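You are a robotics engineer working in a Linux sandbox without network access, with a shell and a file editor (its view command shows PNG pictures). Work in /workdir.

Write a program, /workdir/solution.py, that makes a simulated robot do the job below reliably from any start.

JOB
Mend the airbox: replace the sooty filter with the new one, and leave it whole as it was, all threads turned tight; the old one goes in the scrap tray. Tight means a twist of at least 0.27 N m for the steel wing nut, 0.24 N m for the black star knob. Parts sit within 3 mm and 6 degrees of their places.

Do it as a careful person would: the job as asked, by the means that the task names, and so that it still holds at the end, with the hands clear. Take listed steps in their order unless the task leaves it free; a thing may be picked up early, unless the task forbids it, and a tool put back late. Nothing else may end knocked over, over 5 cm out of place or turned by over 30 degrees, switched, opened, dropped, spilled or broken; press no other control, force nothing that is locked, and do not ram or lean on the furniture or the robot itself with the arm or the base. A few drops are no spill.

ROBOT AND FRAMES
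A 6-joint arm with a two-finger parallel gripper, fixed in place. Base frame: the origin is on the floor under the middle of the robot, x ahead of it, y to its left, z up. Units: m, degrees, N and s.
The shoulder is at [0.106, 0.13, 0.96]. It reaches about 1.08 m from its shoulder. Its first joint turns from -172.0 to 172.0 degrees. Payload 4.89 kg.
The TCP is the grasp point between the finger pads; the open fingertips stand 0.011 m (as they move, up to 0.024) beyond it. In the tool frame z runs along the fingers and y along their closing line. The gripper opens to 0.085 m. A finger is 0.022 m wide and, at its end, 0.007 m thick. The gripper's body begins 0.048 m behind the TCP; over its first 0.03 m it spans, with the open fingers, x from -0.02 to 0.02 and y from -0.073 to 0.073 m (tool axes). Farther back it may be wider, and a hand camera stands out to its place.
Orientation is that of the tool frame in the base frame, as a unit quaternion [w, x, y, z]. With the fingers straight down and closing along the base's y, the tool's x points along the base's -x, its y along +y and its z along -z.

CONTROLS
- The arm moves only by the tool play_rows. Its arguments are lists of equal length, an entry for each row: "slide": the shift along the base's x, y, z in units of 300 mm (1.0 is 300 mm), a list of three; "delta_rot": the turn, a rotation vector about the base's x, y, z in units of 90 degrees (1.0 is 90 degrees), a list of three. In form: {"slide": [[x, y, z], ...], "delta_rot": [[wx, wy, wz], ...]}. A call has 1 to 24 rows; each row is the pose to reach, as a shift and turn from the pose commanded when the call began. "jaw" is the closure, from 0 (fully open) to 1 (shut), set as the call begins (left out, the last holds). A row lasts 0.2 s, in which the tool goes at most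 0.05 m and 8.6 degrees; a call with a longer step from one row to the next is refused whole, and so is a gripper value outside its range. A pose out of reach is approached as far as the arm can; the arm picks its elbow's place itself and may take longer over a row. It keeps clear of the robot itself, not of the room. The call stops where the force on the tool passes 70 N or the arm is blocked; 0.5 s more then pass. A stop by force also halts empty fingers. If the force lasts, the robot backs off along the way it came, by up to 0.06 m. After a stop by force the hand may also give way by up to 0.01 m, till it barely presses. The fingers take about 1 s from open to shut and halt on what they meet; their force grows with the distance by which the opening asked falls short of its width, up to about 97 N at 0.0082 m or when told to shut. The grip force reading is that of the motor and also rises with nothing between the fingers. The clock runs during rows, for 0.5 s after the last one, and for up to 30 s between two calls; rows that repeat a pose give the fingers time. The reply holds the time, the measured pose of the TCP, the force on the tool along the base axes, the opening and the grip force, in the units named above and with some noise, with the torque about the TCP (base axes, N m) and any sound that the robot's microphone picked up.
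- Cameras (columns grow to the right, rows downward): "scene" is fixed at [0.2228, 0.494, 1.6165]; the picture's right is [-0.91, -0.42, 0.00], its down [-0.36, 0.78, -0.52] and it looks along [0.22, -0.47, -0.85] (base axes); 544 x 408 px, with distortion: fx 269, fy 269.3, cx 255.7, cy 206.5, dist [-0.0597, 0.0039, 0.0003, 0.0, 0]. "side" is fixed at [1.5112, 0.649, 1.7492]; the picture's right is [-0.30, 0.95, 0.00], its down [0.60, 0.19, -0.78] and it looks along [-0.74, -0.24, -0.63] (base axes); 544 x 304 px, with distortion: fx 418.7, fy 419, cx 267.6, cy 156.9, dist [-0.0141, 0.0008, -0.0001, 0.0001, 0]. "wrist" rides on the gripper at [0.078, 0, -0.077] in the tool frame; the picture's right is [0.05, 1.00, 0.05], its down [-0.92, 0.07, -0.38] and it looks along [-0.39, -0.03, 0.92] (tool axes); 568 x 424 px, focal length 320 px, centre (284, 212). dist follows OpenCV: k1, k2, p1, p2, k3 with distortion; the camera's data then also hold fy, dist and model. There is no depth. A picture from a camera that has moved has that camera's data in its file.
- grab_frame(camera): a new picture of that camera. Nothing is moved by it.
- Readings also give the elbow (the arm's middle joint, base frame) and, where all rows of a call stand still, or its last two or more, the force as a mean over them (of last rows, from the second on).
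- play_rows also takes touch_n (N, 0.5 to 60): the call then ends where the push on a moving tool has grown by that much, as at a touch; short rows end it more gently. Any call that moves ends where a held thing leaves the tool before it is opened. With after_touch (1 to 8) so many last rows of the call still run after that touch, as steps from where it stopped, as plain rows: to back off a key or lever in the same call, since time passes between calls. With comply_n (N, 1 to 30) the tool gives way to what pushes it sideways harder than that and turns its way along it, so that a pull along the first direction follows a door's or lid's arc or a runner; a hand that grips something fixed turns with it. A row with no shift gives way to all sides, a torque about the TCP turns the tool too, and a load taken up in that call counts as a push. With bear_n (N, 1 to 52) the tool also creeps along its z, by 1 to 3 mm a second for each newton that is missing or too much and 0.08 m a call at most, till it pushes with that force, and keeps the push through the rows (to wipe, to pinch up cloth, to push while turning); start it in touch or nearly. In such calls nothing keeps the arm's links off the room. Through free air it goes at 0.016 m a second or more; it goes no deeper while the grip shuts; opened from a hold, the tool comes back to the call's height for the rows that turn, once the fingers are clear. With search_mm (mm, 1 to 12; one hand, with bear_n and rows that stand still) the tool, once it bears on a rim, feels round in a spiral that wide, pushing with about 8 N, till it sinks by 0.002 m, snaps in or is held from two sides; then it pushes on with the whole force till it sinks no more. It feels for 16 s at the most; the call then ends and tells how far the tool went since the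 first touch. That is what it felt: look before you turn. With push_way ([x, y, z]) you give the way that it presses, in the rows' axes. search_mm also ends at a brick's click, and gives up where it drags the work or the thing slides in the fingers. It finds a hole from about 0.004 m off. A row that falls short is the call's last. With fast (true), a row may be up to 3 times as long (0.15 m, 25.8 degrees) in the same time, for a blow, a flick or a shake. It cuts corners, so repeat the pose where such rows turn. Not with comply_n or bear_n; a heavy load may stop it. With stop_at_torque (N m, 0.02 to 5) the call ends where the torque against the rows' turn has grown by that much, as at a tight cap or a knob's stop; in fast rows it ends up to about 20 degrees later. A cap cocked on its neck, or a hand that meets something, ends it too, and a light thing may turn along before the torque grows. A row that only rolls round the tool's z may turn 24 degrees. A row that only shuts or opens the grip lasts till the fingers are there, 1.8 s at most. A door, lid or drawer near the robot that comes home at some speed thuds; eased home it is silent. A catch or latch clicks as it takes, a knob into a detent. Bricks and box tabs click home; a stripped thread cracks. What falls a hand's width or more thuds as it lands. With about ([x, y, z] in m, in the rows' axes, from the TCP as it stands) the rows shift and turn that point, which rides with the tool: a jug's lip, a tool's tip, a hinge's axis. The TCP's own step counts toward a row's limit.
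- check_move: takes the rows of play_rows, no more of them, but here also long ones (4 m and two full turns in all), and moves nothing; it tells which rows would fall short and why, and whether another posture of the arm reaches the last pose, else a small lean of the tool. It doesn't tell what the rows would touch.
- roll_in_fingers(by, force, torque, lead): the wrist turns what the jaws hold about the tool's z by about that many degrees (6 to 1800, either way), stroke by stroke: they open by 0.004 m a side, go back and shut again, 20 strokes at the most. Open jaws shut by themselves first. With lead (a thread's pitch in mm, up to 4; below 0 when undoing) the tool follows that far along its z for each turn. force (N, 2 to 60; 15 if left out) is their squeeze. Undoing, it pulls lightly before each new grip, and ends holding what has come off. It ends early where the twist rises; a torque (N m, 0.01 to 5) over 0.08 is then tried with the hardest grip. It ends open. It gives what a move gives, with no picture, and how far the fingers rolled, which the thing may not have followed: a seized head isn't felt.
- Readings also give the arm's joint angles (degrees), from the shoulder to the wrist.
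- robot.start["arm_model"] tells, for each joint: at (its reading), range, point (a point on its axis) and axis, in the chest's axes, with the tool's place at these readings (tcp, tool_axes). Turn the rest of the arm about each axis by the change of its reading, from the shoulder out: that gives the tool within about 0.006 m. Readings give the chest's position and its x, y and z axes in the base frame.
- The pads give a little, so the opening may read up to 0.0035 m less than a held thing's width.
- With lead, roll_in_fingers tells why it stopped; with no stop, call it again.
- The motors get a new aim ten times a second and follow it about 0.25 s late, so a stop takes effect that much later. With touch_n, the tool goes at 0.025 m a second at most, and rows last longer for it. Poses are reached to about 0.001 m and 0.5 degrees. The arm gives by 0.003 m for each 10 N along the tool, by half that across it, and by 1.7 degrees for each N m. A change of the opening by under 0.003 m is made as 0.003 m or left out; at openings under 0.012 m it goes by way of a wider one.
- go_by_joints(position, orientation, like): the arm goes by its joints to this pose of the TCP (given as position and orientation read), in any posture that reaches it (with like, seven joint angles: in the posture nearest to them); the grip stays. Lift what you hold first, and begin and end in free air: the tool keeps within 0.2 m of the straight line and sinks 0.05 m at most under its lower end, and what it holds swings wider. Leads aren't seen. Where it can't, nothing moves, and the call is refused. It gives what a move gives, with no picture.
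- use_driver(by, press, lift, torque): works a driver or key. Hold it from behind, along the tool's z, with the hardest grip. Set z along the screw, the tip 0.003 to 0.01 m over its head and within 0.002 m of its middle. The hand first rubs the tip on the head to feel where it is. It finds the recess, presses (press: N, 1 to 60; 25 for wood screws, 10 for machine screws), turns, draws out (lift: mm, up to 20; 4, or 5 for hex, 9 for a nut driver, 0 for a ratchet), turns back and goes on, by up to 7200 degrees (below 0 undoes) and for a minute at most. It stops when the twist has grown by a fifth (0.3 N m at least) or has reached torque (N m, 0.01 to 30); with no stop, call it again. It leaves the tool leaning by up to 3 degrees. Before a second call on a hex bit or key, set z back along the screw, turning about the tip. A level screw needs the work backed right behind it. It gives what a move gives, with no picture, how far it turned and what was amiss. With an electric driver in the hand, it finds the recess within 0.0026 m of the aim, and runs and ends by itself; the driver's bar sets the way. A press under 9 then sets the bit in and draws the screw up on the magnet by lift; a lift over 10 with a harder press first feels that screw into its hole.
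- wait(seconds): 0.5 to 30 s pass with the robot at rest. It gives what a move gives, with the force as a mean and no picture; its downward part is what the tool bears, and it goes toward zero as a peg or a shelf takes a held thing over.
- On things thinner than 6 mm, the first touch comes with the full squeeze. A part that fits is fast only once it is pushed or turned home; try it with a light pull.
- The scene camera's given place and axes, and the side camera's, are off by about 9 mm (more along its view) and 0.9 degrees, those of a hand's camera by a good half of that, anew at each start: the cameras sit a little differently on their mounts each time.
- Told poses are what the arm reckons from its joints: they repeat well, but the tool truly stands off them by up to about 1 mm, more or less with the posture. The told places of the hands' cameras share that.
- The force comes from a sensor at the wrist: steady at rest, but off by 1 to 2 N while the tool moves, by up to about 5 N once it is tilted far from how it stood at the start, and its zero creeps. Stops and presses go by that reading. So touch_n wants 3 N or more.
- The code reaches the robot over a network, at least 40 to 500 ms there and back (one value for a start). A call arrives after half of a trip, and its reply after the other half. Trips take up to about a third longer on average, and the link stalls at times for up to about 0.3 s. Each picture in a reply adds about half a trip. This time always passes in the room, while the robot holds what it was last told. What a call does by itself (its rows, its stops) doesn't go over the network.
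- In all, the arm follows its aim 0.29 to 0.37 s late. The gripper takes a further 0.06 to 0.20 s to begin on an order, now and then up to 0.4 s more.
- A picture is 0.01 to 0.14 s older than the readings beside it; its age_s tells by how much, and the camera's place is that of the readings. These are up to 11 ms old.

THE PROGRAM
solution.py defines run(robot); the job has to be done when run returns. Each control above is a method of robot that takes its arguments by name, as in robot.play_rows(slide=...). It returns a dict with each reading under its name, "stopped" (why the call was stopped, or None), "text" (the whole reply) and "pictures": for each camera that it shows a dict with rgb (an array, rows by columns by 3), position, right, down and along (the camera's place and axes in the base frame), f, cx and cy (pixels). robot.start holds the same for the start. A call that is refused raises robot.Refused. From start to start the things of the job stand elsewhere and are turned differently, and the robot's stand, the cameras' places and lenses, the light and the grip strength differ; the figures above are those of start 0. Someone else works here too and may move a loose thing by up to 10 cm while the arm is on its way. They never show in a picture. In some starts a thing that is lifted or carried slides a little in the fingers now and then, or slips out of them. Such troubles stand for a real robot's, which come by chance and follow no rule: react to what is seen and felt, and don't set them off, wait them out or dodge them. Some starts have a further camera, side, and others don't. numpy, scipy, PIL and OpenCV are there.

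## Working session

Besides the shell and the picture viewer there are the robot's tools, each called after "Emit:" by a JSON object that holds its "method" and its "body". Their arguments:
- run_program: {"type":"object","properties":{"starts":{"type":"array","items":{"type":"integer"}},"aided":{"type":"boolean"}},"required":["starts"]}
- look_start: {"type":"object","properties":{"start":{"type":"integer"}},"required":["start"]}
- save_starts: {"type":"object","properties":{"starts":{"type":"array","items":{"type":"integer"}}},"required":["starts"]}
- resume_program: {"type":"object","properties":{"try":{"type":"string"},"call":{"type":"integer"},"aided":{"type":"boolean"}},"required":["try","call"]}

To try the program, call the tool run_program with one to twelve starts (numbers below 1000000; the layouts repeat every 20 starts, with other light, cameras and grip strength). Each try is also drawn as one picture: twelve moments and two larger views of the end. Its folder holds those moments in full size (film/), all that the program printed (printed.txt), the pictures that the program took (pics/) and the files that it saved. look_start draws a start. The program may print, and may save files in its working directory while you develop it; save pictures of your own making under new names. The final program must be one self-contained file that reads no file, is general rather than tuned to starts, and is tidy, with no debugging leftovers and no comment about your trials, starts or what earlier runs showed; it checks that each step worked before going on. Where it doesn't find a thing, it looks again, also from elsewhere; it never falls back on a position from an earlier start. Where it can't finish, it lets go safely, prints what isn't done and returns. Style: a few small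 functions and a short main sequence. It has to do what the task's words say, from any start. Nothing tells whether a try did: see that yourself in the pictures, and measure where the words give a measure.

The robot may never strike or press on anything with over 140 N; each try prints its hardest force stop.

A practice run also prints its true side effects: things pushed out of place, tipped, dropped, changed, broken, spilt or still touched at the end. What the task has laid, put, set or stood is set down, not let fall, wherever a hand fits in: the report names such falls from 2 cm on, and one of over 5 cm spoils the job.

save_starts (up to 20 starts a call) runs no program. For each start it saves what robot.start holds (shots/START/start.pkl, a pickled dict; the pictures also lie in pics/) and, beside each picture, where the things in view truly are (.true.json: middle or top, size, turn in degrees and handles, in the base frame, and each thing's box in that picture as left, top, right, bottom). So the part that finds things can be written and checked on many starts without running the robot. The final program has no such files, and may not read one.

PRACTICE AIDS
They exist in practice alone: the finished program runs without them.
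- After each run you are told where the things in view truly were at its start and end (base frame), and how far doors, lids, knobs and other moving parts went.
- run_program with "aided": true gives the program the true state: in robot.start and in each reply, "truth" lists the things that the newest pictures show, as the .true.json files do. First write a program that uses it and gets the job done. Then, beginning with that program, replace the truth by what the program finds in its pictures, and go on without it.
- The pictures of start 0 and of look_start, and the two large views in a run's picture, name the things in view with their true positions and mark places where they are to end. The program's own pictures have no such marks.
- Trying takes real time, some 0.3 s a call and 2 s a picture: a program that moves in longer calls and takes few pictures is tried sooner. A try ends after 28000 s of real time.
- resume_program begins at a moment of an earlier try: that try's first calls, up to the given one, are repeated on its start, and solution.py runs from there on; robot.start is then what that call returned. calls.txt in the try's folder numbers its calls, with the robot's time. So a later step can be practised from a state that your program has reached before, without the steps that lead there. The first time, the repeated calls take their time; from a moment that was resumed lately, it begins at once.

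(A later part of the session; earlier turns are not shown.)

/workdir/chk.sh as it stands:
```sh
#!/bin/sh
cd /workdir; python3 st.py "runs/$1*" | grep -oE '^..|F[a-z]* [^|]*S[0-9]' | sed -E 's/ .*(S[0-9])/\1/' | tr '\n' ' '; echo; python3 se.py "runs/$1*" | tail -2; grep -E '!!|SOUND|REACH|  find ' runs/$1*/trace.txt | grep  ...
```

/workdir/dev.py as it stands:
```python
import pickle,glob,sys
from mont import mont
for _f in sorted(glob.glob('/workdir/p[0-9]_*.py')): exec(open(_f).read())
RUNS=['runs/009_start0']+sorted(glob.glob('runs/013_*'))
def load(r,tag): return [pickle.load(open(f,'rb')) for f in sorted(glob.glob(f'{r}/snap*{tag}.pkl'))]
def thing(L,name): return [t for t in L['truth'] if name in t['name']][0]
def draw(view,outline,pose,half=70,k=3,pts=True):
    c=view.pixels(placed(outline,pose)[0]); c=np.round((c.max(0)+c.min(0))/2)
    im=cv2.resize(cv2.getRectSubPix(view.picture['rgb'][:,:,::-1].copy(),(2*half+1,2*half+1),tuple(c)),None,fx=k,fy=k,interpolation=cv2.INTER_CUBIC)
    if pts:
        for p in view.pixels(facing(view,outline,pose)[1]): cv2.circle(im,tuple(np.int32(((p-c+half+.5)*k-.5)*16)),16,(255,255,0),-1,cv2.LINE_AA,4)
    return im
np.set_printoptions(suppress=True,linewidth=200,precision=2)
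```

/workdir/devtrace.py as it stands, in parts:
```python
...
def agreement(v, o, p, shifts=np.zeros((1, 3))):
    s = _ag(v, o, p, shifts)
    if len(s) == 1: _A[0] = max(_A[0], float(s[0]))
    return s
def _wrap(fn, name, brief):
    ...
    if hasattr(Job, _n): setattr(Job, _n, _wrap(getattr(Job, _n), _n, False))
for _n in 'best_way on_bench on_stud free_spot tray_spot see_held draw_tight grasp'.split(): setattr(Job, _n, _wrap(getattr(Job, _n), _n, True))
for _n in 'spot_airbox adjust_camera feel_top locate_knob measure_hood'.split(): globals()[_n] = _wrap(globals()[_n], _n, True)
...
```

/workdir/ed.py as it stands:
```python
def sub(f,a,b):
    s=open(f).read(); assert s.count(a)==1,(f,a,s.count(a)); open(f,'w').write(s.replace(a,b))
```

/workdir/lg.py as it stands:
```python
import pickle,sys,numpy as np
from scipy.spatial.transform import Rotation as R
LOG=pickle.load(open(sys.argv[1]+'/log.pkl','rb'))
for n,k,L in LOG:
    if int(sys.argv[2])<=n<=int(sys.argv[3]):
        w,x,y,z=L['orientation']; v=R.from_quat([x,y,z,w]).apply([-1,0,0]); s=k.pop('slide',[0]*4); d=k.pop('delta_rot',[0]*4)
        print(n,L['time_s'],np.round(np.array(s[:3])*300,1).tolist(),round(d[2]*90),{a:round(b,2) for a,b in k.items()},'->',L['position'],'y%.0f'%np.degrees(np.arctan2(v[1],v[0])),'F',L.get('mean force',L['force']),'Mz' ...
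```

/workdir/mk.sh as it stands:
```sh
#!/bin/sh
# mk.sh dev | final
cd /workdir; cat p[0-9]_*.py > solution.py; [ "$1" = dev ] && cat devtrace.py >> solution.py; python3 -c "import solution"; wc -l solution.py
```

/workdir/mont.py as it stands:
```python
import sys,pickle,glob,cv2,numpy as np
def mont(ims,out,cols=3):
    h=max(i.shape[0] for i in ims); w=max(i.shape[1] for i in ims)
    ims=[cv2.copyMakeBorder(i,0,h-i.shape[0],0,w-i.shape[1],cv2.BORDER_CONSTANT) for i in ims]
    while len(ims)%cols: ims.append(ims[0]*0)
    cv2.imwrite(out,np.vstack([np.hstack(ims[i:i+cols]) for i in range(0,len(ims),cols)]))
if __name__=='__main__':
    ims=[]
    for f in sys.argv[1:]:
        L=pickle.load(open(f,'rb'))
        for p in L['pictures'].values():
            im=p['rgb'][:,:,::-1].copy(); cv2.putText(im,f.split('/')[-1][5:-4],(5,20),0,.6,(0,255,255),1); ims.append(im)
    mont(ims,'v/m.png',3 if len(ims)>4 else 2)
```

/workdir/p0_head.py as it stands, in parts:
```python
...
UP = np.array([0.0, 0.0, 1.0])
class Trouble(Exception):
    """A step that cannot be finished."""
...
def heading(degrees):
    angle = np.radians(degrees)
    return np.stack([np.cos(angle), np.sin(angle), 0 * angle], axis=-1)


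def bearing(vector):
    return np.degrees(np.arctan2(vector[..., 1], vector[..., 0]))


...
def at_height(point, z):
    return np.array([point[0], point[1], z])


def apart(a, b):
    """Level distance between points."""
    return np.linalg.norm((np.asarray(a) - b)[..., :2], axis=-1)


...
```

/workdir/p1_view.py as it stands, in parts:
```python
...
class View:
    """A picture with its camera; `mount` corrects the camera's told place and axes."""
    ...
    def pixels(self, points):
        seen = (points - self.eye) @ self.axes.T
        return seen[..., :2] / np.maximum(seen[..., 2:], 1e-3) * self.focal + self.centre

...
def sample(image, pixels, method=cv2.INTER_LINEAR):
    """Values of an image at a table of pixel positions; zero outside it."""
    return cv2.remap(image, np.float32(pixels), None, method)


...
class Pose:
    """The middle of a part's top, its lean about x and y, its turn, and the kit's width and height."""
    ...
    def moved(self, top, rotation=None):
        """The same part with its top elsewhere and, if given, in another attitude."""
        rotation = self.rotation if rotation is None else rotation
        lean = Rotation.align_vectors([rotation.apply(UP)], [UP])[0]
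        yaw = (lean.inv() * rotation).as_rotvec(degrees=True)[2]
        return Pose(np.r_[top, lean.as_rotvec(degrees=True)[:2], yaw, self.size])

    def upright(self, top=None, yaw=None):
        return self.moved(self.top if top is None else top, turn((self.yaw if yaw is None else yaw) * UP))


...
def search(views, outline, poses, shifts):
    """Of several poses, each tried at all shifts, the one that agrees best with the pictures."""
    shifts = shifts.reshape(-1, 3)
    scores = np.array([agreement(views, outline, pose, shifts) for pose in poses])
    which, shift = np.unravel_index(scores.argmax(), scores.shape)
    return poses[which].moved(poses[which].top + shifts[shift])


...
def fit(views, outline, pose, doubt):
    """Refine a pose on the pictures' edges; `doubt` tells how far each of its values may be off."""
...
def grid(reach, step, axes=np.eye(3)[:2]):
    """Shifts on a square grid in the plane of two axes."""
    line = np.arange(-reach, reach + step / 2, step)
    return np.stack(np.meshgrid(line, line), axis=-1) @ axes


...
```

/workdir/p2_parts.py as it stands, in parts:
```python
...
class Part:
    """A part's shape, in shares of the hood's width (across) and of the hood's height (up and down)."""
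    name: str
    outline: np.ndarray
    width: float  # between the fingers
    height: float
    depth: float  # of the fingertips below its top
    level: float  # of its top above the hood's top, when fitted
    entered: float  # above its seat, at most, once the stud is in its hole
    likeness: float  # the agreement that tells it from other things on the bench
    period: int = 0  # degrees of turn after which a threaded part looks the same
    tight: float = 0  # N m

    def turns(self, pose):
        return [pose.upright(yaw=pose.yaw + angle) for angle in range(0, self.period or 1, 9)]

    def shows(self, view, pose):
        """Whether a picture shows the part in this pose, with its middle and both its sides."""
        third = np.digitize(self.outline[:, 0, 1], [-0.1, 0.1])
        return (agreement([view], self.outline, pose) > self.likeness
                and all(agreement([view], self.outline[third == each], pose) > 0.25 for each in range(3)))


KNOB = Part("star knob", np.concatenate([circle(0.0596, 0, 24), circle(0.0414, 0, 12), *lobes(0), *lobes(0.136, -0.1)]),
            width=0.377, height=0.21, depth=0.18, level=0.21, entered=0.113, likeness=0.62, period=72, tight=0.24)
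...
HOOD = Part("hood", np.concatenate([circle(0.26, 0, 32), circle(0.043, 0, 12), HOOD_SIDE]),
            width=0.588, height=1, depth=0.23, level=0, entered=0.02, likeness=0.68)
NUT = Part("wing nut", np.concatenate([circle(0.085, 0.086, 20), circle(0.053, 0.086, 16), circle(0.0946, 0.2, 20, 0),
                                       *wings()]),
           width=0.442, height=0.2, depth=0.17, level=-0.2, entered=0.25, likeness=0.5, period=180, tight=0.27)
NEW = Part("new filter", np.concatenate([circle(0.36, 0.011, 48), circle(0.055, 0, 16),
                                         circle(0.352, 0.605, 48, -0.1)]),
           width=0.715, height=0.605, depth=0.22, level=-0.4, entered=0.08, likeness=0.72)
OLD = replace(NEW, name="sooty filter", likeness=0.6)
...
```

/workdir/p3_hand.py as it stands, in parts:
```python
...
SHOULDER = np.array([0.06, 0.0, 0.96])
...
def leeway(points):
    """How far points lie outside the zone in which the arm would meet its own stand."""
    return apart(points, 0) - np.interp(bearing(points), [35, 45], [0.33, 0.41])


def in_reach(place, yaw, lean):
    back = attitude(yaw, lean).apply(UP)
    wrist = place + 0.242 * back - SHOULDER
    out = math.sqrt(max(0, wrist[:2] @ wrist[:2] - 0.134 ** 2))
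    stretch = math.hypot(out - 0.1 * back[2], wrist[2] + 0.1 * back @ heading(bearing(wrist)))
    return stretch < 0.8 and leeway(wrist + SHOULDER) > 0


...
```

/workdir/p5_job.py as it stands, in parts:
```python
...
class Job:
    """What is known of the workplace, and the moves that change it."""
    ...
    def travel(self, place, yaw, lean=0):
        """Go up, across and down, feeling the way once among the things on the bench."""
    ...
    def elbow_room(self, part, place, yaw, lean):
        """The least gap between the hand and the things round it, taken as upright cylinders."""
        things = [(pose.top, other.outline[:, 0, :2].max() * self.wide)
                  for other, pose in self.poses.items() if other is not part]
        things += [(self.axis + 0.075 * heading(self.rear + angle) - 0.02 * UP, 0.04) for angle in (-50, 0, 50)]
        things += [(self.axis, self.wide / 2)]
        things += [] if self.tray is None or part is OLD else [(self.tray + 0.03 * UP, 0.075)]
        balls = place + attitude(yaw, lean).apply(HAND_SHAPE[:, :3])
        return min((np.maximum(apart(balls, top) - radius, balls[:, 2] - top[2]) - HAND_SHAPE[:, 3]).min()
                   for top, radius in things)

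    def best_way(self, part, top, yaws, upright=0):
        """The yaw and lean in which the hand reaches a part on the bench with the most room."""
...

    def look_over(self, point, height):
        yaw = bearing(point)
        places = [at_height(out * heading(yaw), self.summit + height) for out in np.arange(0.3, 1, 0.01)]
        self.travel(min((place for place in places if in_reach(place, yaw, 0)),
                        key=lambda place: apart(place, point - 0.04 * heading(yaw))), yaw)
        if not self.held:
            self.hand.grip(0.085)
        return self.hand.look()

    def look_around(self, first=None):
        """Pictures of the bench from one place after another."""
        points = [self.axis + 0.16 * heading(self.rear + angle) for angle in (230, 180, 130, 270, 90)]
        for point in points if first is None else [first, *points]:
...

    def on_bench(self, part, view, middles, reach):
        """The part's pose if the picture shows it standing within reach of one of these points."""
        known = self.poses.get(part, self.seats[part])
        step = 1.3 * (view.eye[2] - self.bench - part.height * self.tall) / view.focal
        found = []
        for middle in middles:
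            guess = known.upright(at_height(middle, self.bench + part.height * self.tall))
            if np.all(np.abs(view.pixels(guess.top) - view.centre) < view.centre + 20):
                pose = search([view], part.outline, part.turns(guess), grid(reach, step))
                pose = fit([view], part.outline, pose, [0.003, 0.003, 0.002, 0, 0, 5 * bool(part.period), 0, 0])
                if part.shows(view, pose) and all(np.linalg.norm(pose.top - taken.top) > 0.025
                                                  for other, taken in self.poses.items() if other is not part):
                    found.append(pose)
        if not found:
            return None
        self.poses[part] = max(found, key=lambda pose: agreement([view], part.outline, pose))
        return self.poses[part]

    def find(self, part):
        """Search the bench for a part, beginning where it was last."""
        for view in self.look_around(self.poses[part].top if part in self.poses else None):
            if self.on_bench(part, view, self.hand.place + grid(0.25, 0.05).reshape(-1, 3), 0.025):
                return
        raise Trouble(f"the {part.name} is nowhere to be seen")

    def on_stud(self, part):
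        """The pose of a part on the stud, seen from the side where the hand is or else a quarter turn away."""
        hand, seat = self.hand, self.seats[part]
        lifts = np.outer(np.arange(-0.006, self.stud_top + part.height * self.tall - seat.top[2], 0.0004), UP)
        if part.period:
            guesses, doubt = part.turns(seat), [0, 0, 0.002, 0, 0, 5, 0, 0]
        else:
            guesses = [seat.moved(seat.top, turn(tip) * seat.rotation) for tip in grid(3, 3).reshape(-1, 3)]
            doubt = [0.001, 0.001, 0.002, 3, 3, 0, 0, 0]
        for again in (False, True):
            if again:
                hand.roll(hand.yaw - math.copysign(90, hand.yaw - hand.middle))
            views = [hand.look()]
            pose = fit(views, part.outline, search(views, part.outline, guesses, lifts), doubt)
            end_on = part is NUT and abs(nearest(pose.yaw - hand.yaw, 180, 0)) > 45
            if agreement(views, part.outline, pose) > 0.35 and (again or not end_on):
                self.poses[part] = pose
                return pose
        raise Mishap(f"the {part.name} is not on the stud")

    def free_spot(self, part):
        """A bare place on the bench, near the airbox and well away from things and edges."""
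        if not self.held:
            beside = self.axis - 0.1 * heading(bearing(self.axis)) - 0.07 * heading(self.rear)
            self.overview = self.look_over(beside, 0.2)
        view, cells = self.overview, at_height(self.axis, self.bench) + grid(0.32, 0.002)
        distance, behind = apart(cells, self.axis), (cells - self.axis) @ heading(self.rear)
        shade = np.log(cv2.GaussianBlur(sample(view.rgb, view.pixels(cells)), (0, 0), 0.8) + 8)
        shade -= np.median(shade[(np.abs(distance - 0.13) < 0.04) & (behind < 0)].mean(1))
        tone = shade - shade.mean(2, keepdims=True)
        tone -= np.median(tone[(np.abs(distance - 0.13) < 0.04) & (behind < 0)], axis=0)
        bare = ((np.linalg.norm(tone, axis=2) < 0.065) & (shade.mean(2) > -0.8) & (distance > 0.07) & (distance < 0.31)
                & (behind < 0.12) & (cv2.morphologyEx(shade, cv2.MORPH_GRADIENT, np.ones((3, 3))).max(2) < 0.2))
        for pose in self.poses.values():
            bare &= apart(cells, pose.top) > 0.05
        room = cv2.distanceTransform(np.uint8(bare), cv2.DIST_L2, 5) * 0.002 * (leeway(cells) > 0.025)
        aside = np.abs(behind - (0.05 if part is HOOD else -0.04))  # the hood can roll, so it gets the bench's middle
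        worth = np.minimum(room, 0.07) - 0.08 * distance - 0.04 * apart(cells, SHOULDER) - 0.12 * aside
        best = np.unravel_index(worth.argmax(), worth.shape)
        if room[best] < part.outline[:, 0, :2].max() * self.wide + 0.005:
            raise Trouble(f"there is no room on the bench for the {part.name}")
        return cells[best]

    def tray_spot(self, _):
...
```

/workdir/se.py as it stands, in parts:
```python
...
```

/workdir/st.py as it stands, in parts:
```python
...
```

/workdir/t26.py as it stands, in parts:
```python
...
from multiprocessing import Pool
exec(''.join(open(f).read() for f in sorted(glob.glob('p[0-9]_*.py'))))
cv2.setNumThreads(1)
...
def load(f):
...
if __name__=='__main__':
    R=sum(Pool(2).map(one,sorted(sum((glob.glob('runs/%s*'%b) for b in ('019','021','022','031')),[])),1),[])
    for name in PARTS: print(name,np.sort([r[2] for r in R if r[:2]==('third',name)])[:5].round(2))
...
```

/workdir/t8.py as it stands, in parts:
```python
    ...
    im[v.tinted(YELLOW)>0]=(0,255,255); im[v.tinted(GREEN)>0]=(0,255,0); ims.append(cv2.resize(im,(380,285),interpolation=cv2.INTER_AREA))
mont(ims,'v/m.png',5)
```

```bash
cd /workdir; ./chk.sh 032 | grep -vE 'start(75|56)'; echo; sed -n '/refit hood/,$p' runs/032_start75/trace.txt | cut -c1-150 | head -40; echo; sed -n '/refit new/,$p' runs/032_start56/trace.txt | cut -c1-150 | head -24; echo; grep -E 'survey|free_spot' runs/032_start57/trace.txt | cut -c1-150
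```

```text
56 57 67 FfiS1 72 FknS1 73 74 75 76 77 78 79 87 FfiS1 
[-0.58 -0.42 -1.7  -0.24  0.   -0.1  -0.5   0.1  -0.86 -0.96 -2.1  -0.86 -0.64 -1.2  -1.2   0.57]
[ 1.75  0.82  0.3   1.42  1.6   1.6   0.2   0.51  1.68 -0.22  0.3   0.28  0.76  0.32  0.    0.94]
start57: 137   253  free_spot !! Trouble('there is no room on the bench for the hood') 0.00
start57: 137   253 remove !! Trouble('there is no room on the bench for the hood') 0.00
start74: 339   621   find wing nut
start74: 346   641   find hood

 500   926 refit hood
 500   926  pick_up hood
 500   926   best_way hood [0.224, 0.3737, 0.9318] .. -> (171.6,0)
 505   934   on_bench hood . . 0.02 -> None a=0.23
 505   934   find hood
 507   936    REACH
 507   939   find !! Mishap('the hand does not get where it has to') 0.00
 507   939  pick_up !! Mishap('the hand does not get where it has to') 0.00
 507   939  pick_up hood
 507   939   best_way hood [0.224, 0.3737, 0.9318] .. -> (171.6,0)
 511   944   on_bench hood . . 0.02 -> None a=0.23
 511   944   find hood
 513   946    REACH
 513   949   find !! Mishap('the hand does not get where it has to') 0.00
 513   949  pick_up !! Mishap('the hand does not get where it has to') 0.00
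 513   949  pick_up hood
 513   949   best_way hood [0.224, 0.3737, 0.9318] .. -> (171.6,0)
 517   955   on_bench hood . . 0.02 -> None a=0.22
 517   955   find hood
 519   957    REACH
 519   960   find !! Mishap('the hand does not get where it has to') 0.00
 519   960  pick_up !! Mishap('the hand does not get where it has to') 0.00
 519   960  pick_up hood
 519   960   best_way hood [0.224, 0.3737, 0.9318] .. -> (171.6,0)
 523   965   on_bench hood . . 0.02 -> None a=0.24
 523   965   find hood
 525   967    REACH
 525   970   find !! Mishap('the hand does not get where it has to') 0.00
 525   970  pick_up !! Mishap('the hand does not get where it has to') 0.00
 525   970 refit !! Trouble('the hood does not sit on its seat') 0.00
 525   970 back_off 
 527   971  REACH

 284   562 refit new filter
 284   562  pick_up new filter
 284   562   best_way new filter [0.565, 0.429, 0.7692] .. -> (166,0)
 289   572   on_bench new filter . . 0.02 -> P[564.7 427.6 767.0|0.0 0.0 y1] a=0.98
 292   580   grasp new filter 166 0 -> None
 294   583  see_held  -> P[564.0 428.4 951.2|0.2 0.5 y1] a=0.78 in P[0.7 0.1 -0.9|-0.5 -0.5 y-165] F30
 294   583  slip_on new filter
 295   583   STOP stopped in row 5: the held thing left the tool; the commanded pose is now the measured one
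 295   583   SOUND heard: thud
 296   587  slip_on !! Mishap('the new filter is not in the fingers') 0.00
 301   592  on_stud !! Mishap('the new filter is not on the stud') 0.14
 301   592  find new filter
 305   598   on_bench new filter . .. 0.025 -> None a=0.70
 308   604   on_bench new filter . .. 0.025 -> None a=0.95
 311   609   on_bench new filter . .. 0.025 -> None a=0.38
 314   615   on_bench new filter . .. 0.025 -> None a=0.34
 317   621   on_bench new filter . .. 0.025 -> None a=0.95
 320   627   on_bench new filter . .. 0.025 -> P[339.3 384.2 749.9|0.0 0.0 y-2] a=0.75
 320   627  pick_up new filter
 320   627   best_way new filter [0.3393, 0.3842, 0.7499] .. -> (72.9,0)
 325   638   on_bench new filter . . 0.02 -> None a=0.35
 325   638   find new filter
 329   643    on_bench new filter . .. 0.025 -> P[347.6 375.8 754.9|0.0 0.0 y-2] a=0.81
 329   643   find hood

   0     0 survey 
  29    47  free_spot star knob -> [0.3766, 0.2883, 0.659]
  42    78 survey -> None a=0.96 size 0.0828 0.0838 rear 161 bench 0.6484 mount [-0.0022, 0.0043, 0.0082, -0.0081, -0.0104, -0.015]
  45    83  free_spot star knob -> [0.3746, 0.2883, 0.6484]
 137   253  free_spot !! Trouble('there is no room on the bench for the hood') 0.00
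```

```bash
cd /workdir && python3 mont.py runs/032_start75/snap_0505.pkl runs/032_start57/snap_0045.pkl runs/032_start57/snap_0137.pkl runs/032_start56/snap_0301.pkl runs/032_start56/snap_0305.pkl runs/032_start56/snap_0329.pkl; python3 lg.py runs/032_start75 500 508 | cut -c1-130; python3 - <<'EOF'
import pickle
for n,k,L in pickle.load(open('/workdir/runs/032_start75/log.pkl','rb')):
    if n in (506,507): print(L['text'][-420:], L['joint angles'])
EOF
cat t14.py
```

```text
501 927.8 [0.0, 0.0, 45.5] 0 {} -> [0.3217, 0.5727, 1.0718] y79 F [-0.1, 0.3, -0.4] Mz -0.03 0.0851 0.1 
502 931.2 [-97.7, -199.0, -0.5] 92 {} -> [0.2232, 0.3735, 1.0711] y172 F [-0.1, 0.3, 0.0] Mz -0.03 0.0851 0.0 
503 932.8 [0.8, 0.2, -94.3] 0 {} -> [0.2242, 0.3734, 0.9765] y172 F [0.4, 0.6, 0.4] Mz -0.02 0.0851 0.0 
504 933.8 [0.0, 0.0, 0.0] 0 {'jaw': 0.0} -> [0.2242, 0.3733, 0.9766] y172 F [0.67, 0.51, 0.44] Mz -0.01 0.0851 0.0 
506 935.7 [0.0, 0.0, 94.7] 0 {} -> [0.2245, 0.3734, 1.0711] y172 F [0.6, 0.1, -0.3] Mz -0.04 0.0851 0.0 
507 938.8 [-13.7, -21.7, 50.2] -112 {} -> [0.2154, 0.3589, 1.1055] y95 F [0.1, 0.5, -0.2] Mz -0.05 0.0851 0.0 
508 941.8 [8.6, 14.8, -34.2] 77 {} -> [0.2238, 0.3737, 1.0711] y172 F [0.7, -0.1, 0.2] Mz -0.03 0.0851 0.0 
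.7
position: [0.2245, 0.3734, 1.0711]
orientation: [-0.001, 0.997, -0.074, 0.002]
force: [0.6, 0.1, -0.3]
moment: [-0.05, 0.1, -0.04]
opening: 0.0851
finger_force: 0.0
joint angles: [47.1, -14.0, 0.0, 112.7, 98.9, 90.1, -124.4]
elbow: [-0.0149, -0.07, 1.3722]
joints allow a turn about the tool's z of: [300.0, -50.0]
chest position: [-0.0001, 0.0, 0.9601]
chest axes: [[1.0, 0.0, 0.0], [0.0, 1.0, 0.0], [0.0, 0.0, 1.0]] [47.1, -14.0, 0.0, 112.7, 98.9, 90.1, -124.4]
ening: 0.0851
finger_force: 0.0
joint angles: [46.5, -17.1, 0.0, 109.9, 92.9, 89.9, -48.1]
elbow: [-0.0312, -0.0861, 1.366]
out of reach, approached as far as the arm can: row 11 (row 11: the arm would meet the robot's body; short by 0.003 m and 6.0 degrees)
joints allow a turn about the tool's z of: [220.0, -120.0]
chest position: [-0.0001, 0.0, 0.9601]
chest axes: [[1.0, 0.0, 0.0], [0.0, 1.0, 0.0], [0.0, 0.0, 1.0]] [46.5, -17.1, 0.0, 109.9, 92.9, 89.9, -48.1]
from dev import *
import re
ims=[]
for r in sorted(glob.glob('runs/016*')):
    T=open(r+'/trace.txt').read()
    sp=re.findall(r'\n *(\d+) +\d+ +free_spot (\D+) -> \[(.*?)\]',T)
    L=pickle.load(open(r+'/snap_%04d.pkl'%int(sp[0][0]),'rb')); v=View(L['pictures']['wrist'],L['mount']); im=v.picture['rgb'][:,:,::-1].copy()
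    j=Job(None); j.wide,j.tall,j.rear,j.bench=map(float,re.search(r'size (\S+) (\S+) rear (\S+) bench (\S+)',T).groups())
    j.axis=np.array(re.search(r'measure_hood  -> \(P\[(\S+) (\S+) (\S+)\|',T).groups(),float)/1000
    j.poses={NEW:Pose(np.r_[np.array(re.search(r'on_bench new filter .*? -> P\[(\S+) (\S+) (\S+)\|',T).groups(),float)/1000,0,0,0,1,1])}
    j.look_over=lambda *a:v
    for part in (KNOB,HOOD,NUT):
        p=j.free_spot(part); j.poses[part]=Pose(np.r_[p,0,0,0,1,1])
        c=v.pixels(p); cv2.putText(im,part.name.split()[-1][0],(int(c[0])-6,int(c[1])+6),0,.8,(0,0,255),2)
    cv2.putText(im,r[-2:],(5,25),0,.9,(0,255,255),2); ims.append(cv2.resize(im,None,fx=.55,fy=.55,interpolation=cv2.INTER_AREA))
mont(ims,'v/m.png',4)
```

View /workdir/v/m.png

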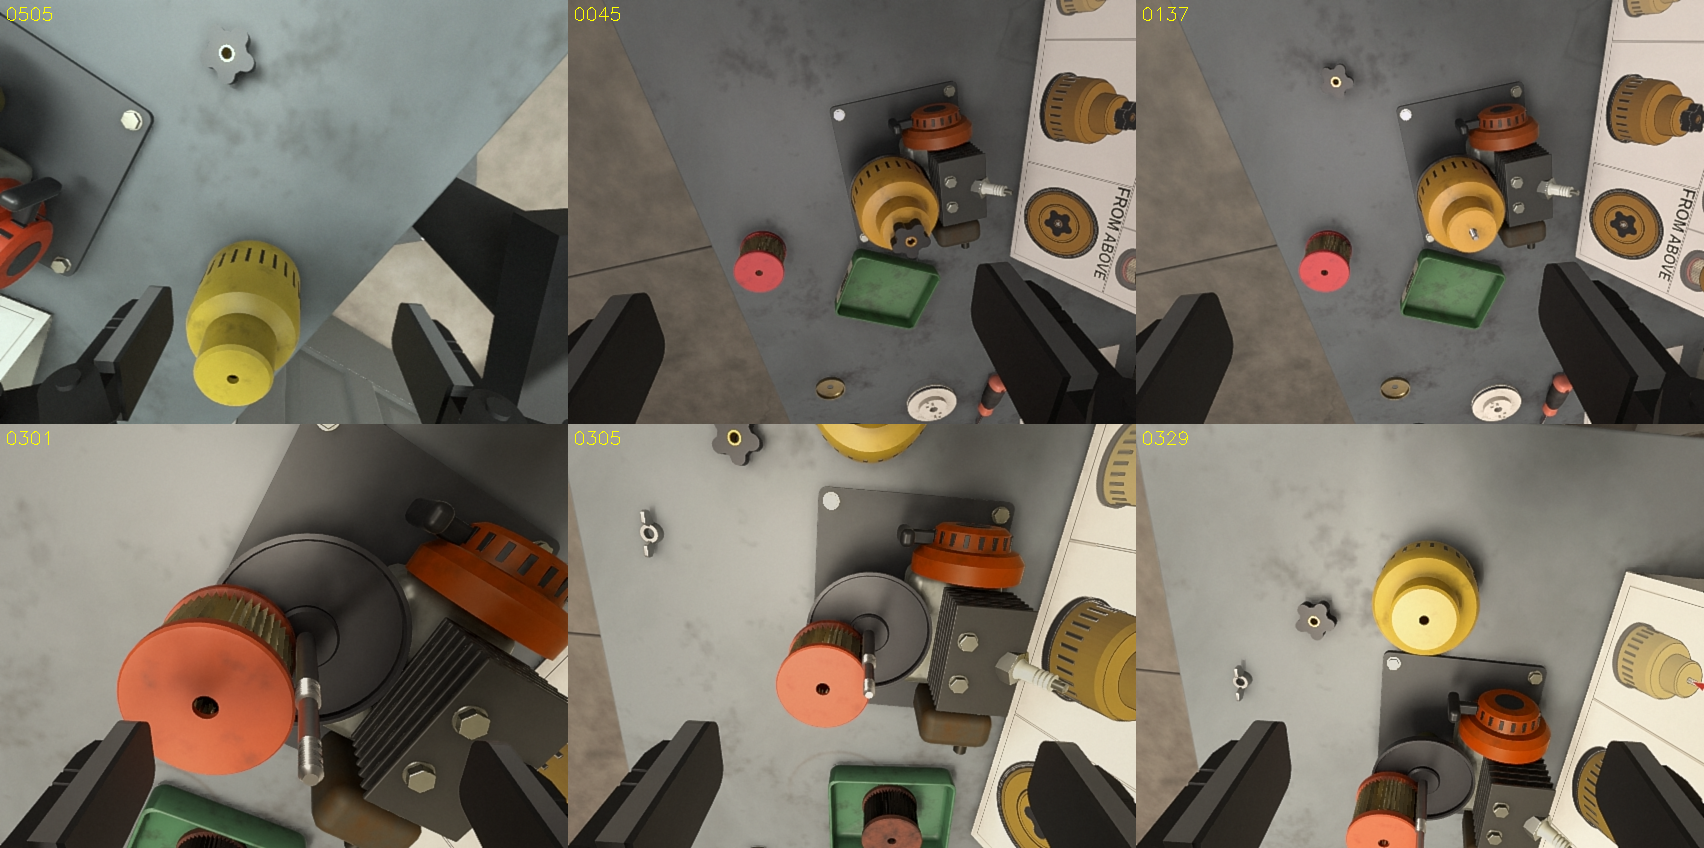

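```bash
cd /workdir && cat > t27.py <<'EOF'
import pickle,numpy as np,cv2,glob,re,sys
from mont import mont
src=''.join(open(f).read() for f in sorted(glob.glob('p[0-9]_*.py')))
DBG={}
exec(src.replace("        best = np.unravel_index(worth.argmax(), worth.shape)\n","        best = np.unravel_index(worth.argmax(), worth.shape); DBG.update(locals())\n"))
ims=[]; rooms=[]
show=sys.argv[1:]
for r in sorted(sum((glob.glob('runs/%s*'%b) for b in ('019','021','022','031','032','033','034','035','036')),[])):
    try: T=open(r+'/trace.txt').read()
    except OSError: continue
    sp=re.findall(r'\n *(\d+) +\d+ +free_spot (\D+) -> \[(.*?)\]',T)
    L=pickle.load(open(r+'/snap_%04d.pkl'%int(sp[0][0]),'rb')); v=View(L['pictures']['wrist'],L['mount']); im=v.picture['rgb'][:,:,::-1].copy()
    j=Job(None); j.wide,j.tall,j.rear,j.bench=map(float,re.search(r'size (\S+) (\S+) rear (\S+) bench (\S+)',T).groups())
    j.axis=np.array(re.search(r'on_stud star knob -> P\[(\S+) (\S+) (\S+)\|',T).groups(),float)/1000
    j.poses={NEW:Pose(np.r_[np.array(re.search(r'on_bench new filter .*? -> P\[(\S+) (\S+) (\S+)\|',T).groups(),float)/1000,0,0,0,1,1])}
    j.look_over=lambda *a:v; row=[]; lee=[]
    for part in (KNOB,HOOD,NUT):
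        try: p=j.free_spot(part)
        except Trouble: p=DBG['cells'][DBG['best']]
        if part is KNOB:
            px=v.pixels(DBG['cells'][~DBG['bare']]).round().astype(int); px=px[(px>=0).all(1)&(px<[568,424]).all(1)]; im[px[:,1],px[:,0]]=(255,128,0)
            near=(np.abs(DBG['distance']-.13)<.04)&(DBG['behind']<0)
            st=(np.median(np.linalg.norm(DBG['tone'],axis=2)[near]),np.median(sample(v.rgb,v.pixels(DBG['cells']))[near]))
        j.poses[part]=Pose(np.r_[p,0,0,0,1,1]); row.append(DBG['room'][DBG['best']]); lee.append(leeway(p))
        c=v.pixels(p); cv2.putText(im,part.name.split()[-1][0],(int(c[0])-8,int(c[1])+8),0,1,(0,0,255),3)
    rooms.append((round(float(min(row)),3),r[5:8]+r[14:],*np.round(st,3).tolist(),round(min(lee),3)))
    if any(re.search(s,r) for s in show):
        cv2.putText(im,r[14:],(5,25),0,.9,(0,255,255),2); ims.append(cv2.resize(im,None,fx=.6,fy=.6,interpolation=cv2.INTER_AREA))
print(len(rooms)); print(*sorted(rooms)[:8],sep='\n'); print('noisiest',[x[1:4] for x in sorted(rooms,key=lambda x:-x[2])[:5]]); print('leeway',np.percentile([x[4] for x in rooms],[0,10,25,50]))
mont(ims,'v/m.png',4)
EOF
python3 t27.py 032_start57 032_start77 032_start75 032_start56
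```

```text
56
(0.038, '03165', 0.007000000216066837, 135.32899475097656, np.float64(0.025))
(0.045, '03257', 0.004999999888241291, 112.56199645996094, np.float64(0.042))
(0.048, '02122', 0.004999999888241291, 191.18099975585938, np.float64(0.041))
(0.048, '02145', 0.006000000052154064, 123.62200164794922, np.float64(0.025))
(0.052, '02243', 0.004000000189989805, 142.2779998779297, np.float64(0.046))
(0.055, '01959', 0.03400000184774399, 135.28500366210938, np.float64(0.035))
(0.055, '02244', 0.004000000189989805, 165.218994140625, np.float64(0.123))
(0.055, '03279', 0.023000000044703484, 143.7729949951172, np.float64(0.035))
noisiest [('01959', 0.03400000184774399, 135.28500366210938), ('03279', 0.023000000044703484, 143.7729949951172), ('02250', 0.013000000268220901, 125.94100189208984), ('03170', 0.012000000104308128, 132.20199584960938), ('03274', 0.009999999776482582, 114.51300048828125)]
leeway [0.025   0.0275  0.04075 0.082  ]
```

View /workdir/v/m.png

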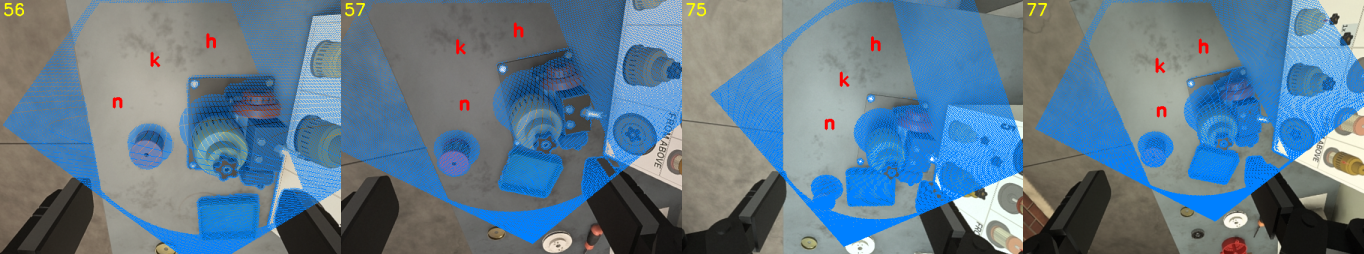

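```bash
cd /workdir && python3 - <<'EOF'
from ed import sub
sub('p5_job.py','''        room = cv2.distanceTransform(np.uint8(bare), cv2.DIST_L2, 5) * 0.002 * (leeway(cells) > 0.025)
        aside = np.abs(behind - (0.05 if part is HOOD else -0.04))  # the hood can roll, so it gets the bench's middle
        worth = np.minimum(room, 0.07) - 0.08 * distance - 0.04 * apart(cells, SHOULDER) - 0.12 * aside
        best = np.unravel_index(worth.argmax(), worth.shape)
        if room[best] < part.outline[:, 0, :2].max() * self.wide + 0.005:
            raise Trouble(f"there is no room on the bench for the {part.name}")
        return cells[best]
''','''        room = cv2.distanceTransform(np.uint8(bare), cv2.DIST_L2, 5) * 0.002
        fits = (room > part.radius * self.wide + 0.005) & (leeway(cells) > 0.025)
        if not fits.any():
            raise Trouble(f"there is no room on the bench for the {part.name}")
        worth = (np.minimum(room, 0.07) + 0.25 * np.minimum(leeway(cells), 0.11)
                 - 0.08 * distance - 0.04 * apart(cells, SHOULDER) - 0.1 * np.abs(behind + 0.02))
        return cells[fits][worth[fits].argmax()]
''')
sub('p5_job.py','''        things = [(pose.top, other.outline[:, 0, :2].max() * self.wide)
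                  for other, pose in self.poses.items() if other is not part]
''','''        things = [(pose.top, other.radius * self.wide) for other, pose in self.poses.items() if other is not part]
''')
sub('p2_parts.py','''    tight: float = 0  # N m

''','''    tight: float = 0  # N m

    radius = property(lambda self: self.outline[:, 0, :2].max())

''')
s=open('t27.py').read()
s=s.replace('''src.replace("        best = np.unravel_index(worth.argmax(), worth.shape)\\n","        best = np.unravel_index(worth.argmax(), worth.shape); DBG.update(locals())\\n")''','''src.replace("        return cells[fits][worth","        best = np.unravel_index(np.where(fits,worth,-9).argmax(), worth.shape); DBG.update(locals())\\n        return cells[fits][worth")''')
s=s.replace("*np.round(st,3).tolist(),round(min(lee),3)","*[round(float(x),3) for x in st],round(float(min(lee)),3)").replace("fx=.6,fy=.6","fx=.5,fy=.5").replace("'v/m.png',4","'v/m.png',5")
open('t27.py','w').write(s)
EOF
python3 t27.py '031_start' '032_start(7[2-68-9]|57)'
```

```text
56
(0.042, '02145', 0.006, 123.622, 0.102)
(0.042, '03165', 0.007, 135.329, 0.109)
(0.043, '01925', 0.006, 121.358, 0.093)
(0.044, '02125', 0.006, 111.818, 0.093)
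(0.044, '03257', 0.005, 112.562, 0.125)
(0.048, '03164', 0.004, 161.93, 0.113)
(0.049, '02128', 0.004, 160.657, 0.168)
(0.049, '02241', 0.006, 160.665, 0.194)
noisiest [('01959', 0.034, 135.285), ('03279', 0.023, 143.773), ('02250', 0.013, 125.941), ('03170', 0.012, 132.202), ('03274', 0.01, 114.513)]
leeway [0.055   0.0695  0.09775 0.1265 ]
```

View /workdir/v/m.png

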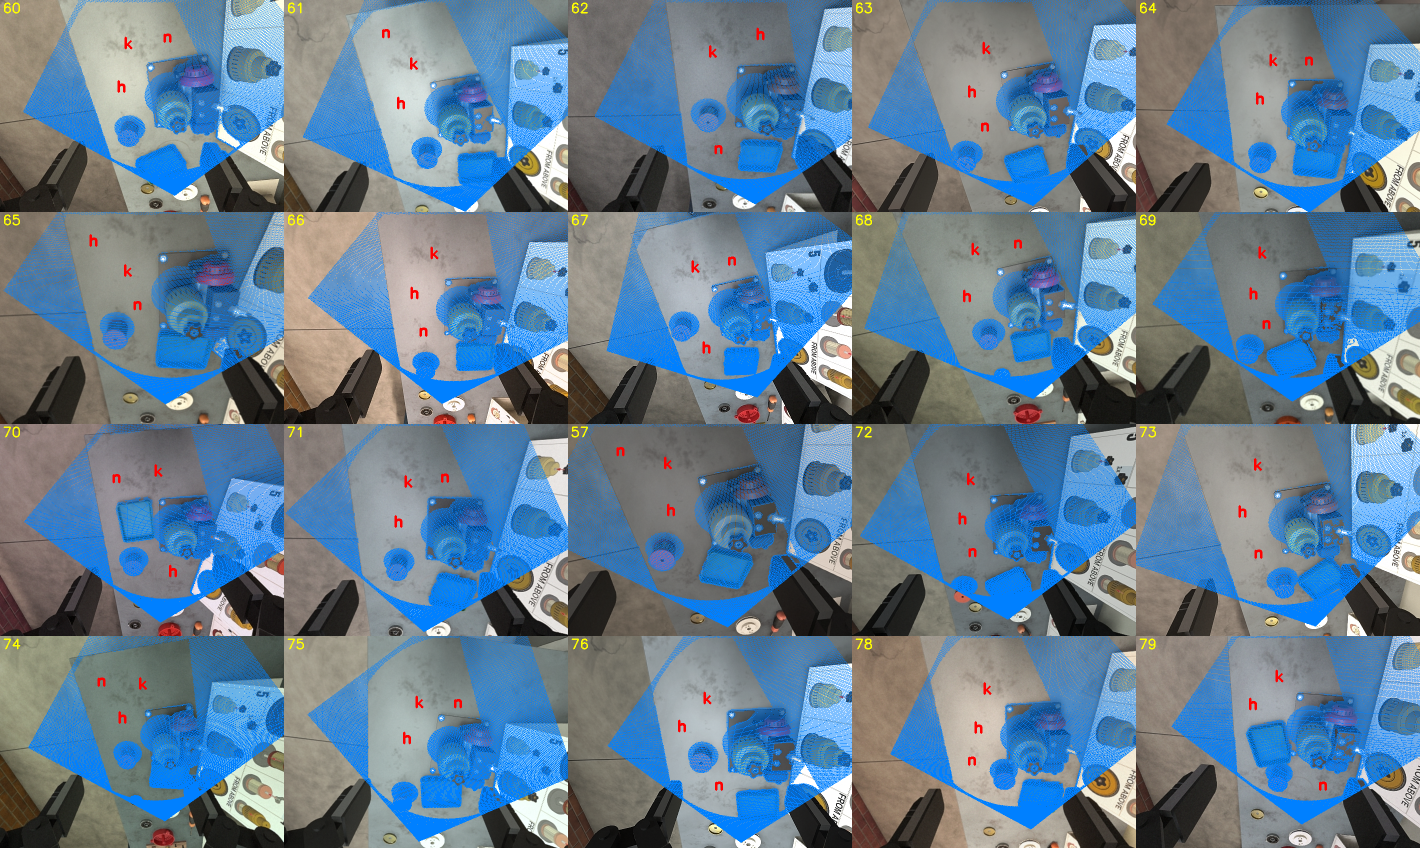

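```bash
cd /workdir && python3 - <<'EOF'
from ed import sub
sub('p5_job.py','''    def look_over(self, point, height):
        yaw = bearing(point)
        places = [at_height(out * heading(yaw), self.summit + height) for out in np.arange(0.3, 1, 0.01)]
        self.travel(min((place for place in places if in_reach(place, yaw, 0)),
                        key=lambda place: apart(place, point - 0.04 * heading(yaw))), yaw)
''','''    def look_over(self, point, height):
        """A picture from over a point, or from as near to there as the arm gets."""
        yaw = bearing(point)
        places = [at_height(out * heading(yaw), self.summit + height) for out in np.arange(0.3, 1, 0.01)]
        with suppress(Mishap):
            self.travel(min((place for place in places if in_reach(place, yaw, 0) and leeway(place) > 0.03),
                            key=lambda place: apart(place, point - 0.04 * heading(yaw))), yaw)
''')
s=open('p5_job.py').read()
a=s.index('    def on_bench('); b=s.index('    def on_stud(')
s=s[:a]+'''    def vacant(self, part, top):
        """Whether a part can have its top there without standing in another."""
        return all(apart(top, pose.top) > 0.7 * (part.radius + other.radius) * self.wide
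                   or top[2] - part.height * self.tall > pose.top[2] - 0.008
                   for other, pose in self.poses.items() if other is not part)

    def standing(self, part, view, middles, reach):
        """The part's pose if the picture shows it loose, on the bench or the airbox, within reach of these points."""
        known = self.poses.get(part, self.seats[part])
        found = []
        for middle in middles:
            aloft = apart(middle, self.axis) < 0.6 * self.wide
            top = at_height(middle, self.seats[part].top[2] if aloft else self.bench + part.height * self.tall)
            if np.all(np.abs(view.pixels(top) - view.centre) < view.centre + 20):
                shifts = grid(reach, 1.3 * (view.eye - top)[2] / view.focal)
                pose = search([view], part.outline, part.turns(known.upright(top)), shifts)
                pose = fit([view], part.outline, pose, [0.003, 0.003, 0.002, 0, 0, 5 * bool(part.period), 0, 0])
                if part.shows(view, pose) and self.vacant(part, pose.top):
                    found.append(pose)
        if not found:
            return None
        self.poses[part] = max(found, key=lambda pose: agreement([view], part.outline, pose))
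        return self.poses[part]

    def find(self, part):
        """Search for a loose part, beginning where it was last."""
        tiles = self.axis + grid(0.475, 0.05)
        for view in self.look_around(self.poses[part].top if part in self.poses else None):
            if self.standing(part, view, tiles[apart(tiles, self.hand.place) < 0.3], 0.025):
                return
        raise Trouble(f"the {part.name} is nowhere to be seen")

'''+s[b:]
s=s.replace('self.on_bench(','self.standing(')
open('p5_job.py','w').write(s)
s=open('devtrace.py').read()
s=s.replace("'best_way on_bench on_stud","'best_way standing on_stud").replace("setattr(Job, _n, _wrap(getattr(Job, _n), _n, True))","setattr(Job, _n, _wrap(getattr(Job, _n), _n.replace('standing', 'on_bench'), True))")
open('devtrace.py','w').write(s)
EOF
awk 'length>120{print FILENAME": "FNR}' p[0-9]_*.py; ./mk.sh dev
cat > t28.py <<'EOF'
import pickle,numpy as np,cv2,glob,re,sys,time
exec(''.join(open(f).read() for f in sorted(glob.glob('p[0-9]_*.py'))))
d='runs/032_start56'; T=open(d+'/trace.txt').read()
W,H,rear,B=map(float,re.search(r'size ([\d.]+) ([\d.]+) rear (\S+) bench ([\d.]+)',T).groups())
j=Job(None); j.bench=B; j.tall=H; j.wide=W; j.rear=rear; j.yaws=np.array([38-130,38+130])
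j.axis=np.array(re.search(r'on_stud star knob -> P\[(\S+) (\S+) (\S+)\|',T).groups(),float)/1000; j.summit=j.axis[2]
j.seats={p:Pose(np.r_[j.axis+(p.level-.21)*H*UP,0,0,0,W,H]) for p in (KNOB,HOOD,NUT,NEW,OLD)}
for n in (301,305,308,311,314,317,320,329):
    S=pickle.load(open(d+'/snap_%04d.pkl'%n,'rb')); v=View(S['pictures']['wrist'],S['mount'])
    j.poses={HOOD:j.seats[HOOD].moved(np.array([.334,.363,B+H]))}
    tiles=j.axis+grid(.475,.05); r=j.standing(NEW,v,tiles[apart(tiles,np.array(S['state']['position']))<.3],.025)
    print(n,r and (r.top.round(4),agreement([v],NEW.outline,r).round(2),j.best_way(NEW,r.top,np.arange(-720,720,15))))
EOF
python3 t28.py
```

```text
1004 solution.py
301 (array([0.4781, 0.4901, 0.8311]), array([0.83]), (np.int64(0), np.int64(0)))
305 (array([0.4762, 0.488 , 0.8345]), array([0.84]), (np.int64(165), np.int64(0)))
308 (array([0.5731, 0.6973, 0.7719]), array([0.92]), (np.int64(165), np.int64(0)))
311 (array([0.4776, 0.4879, 0.8341]), array([0.95]), (np.int64(165), np.int64(0)))
314 None
317 (array([0.5727, 0.6979, 0.7718]), array([0.92]), (np.int64(165), np.int64(0)))
320 None
329 None
```

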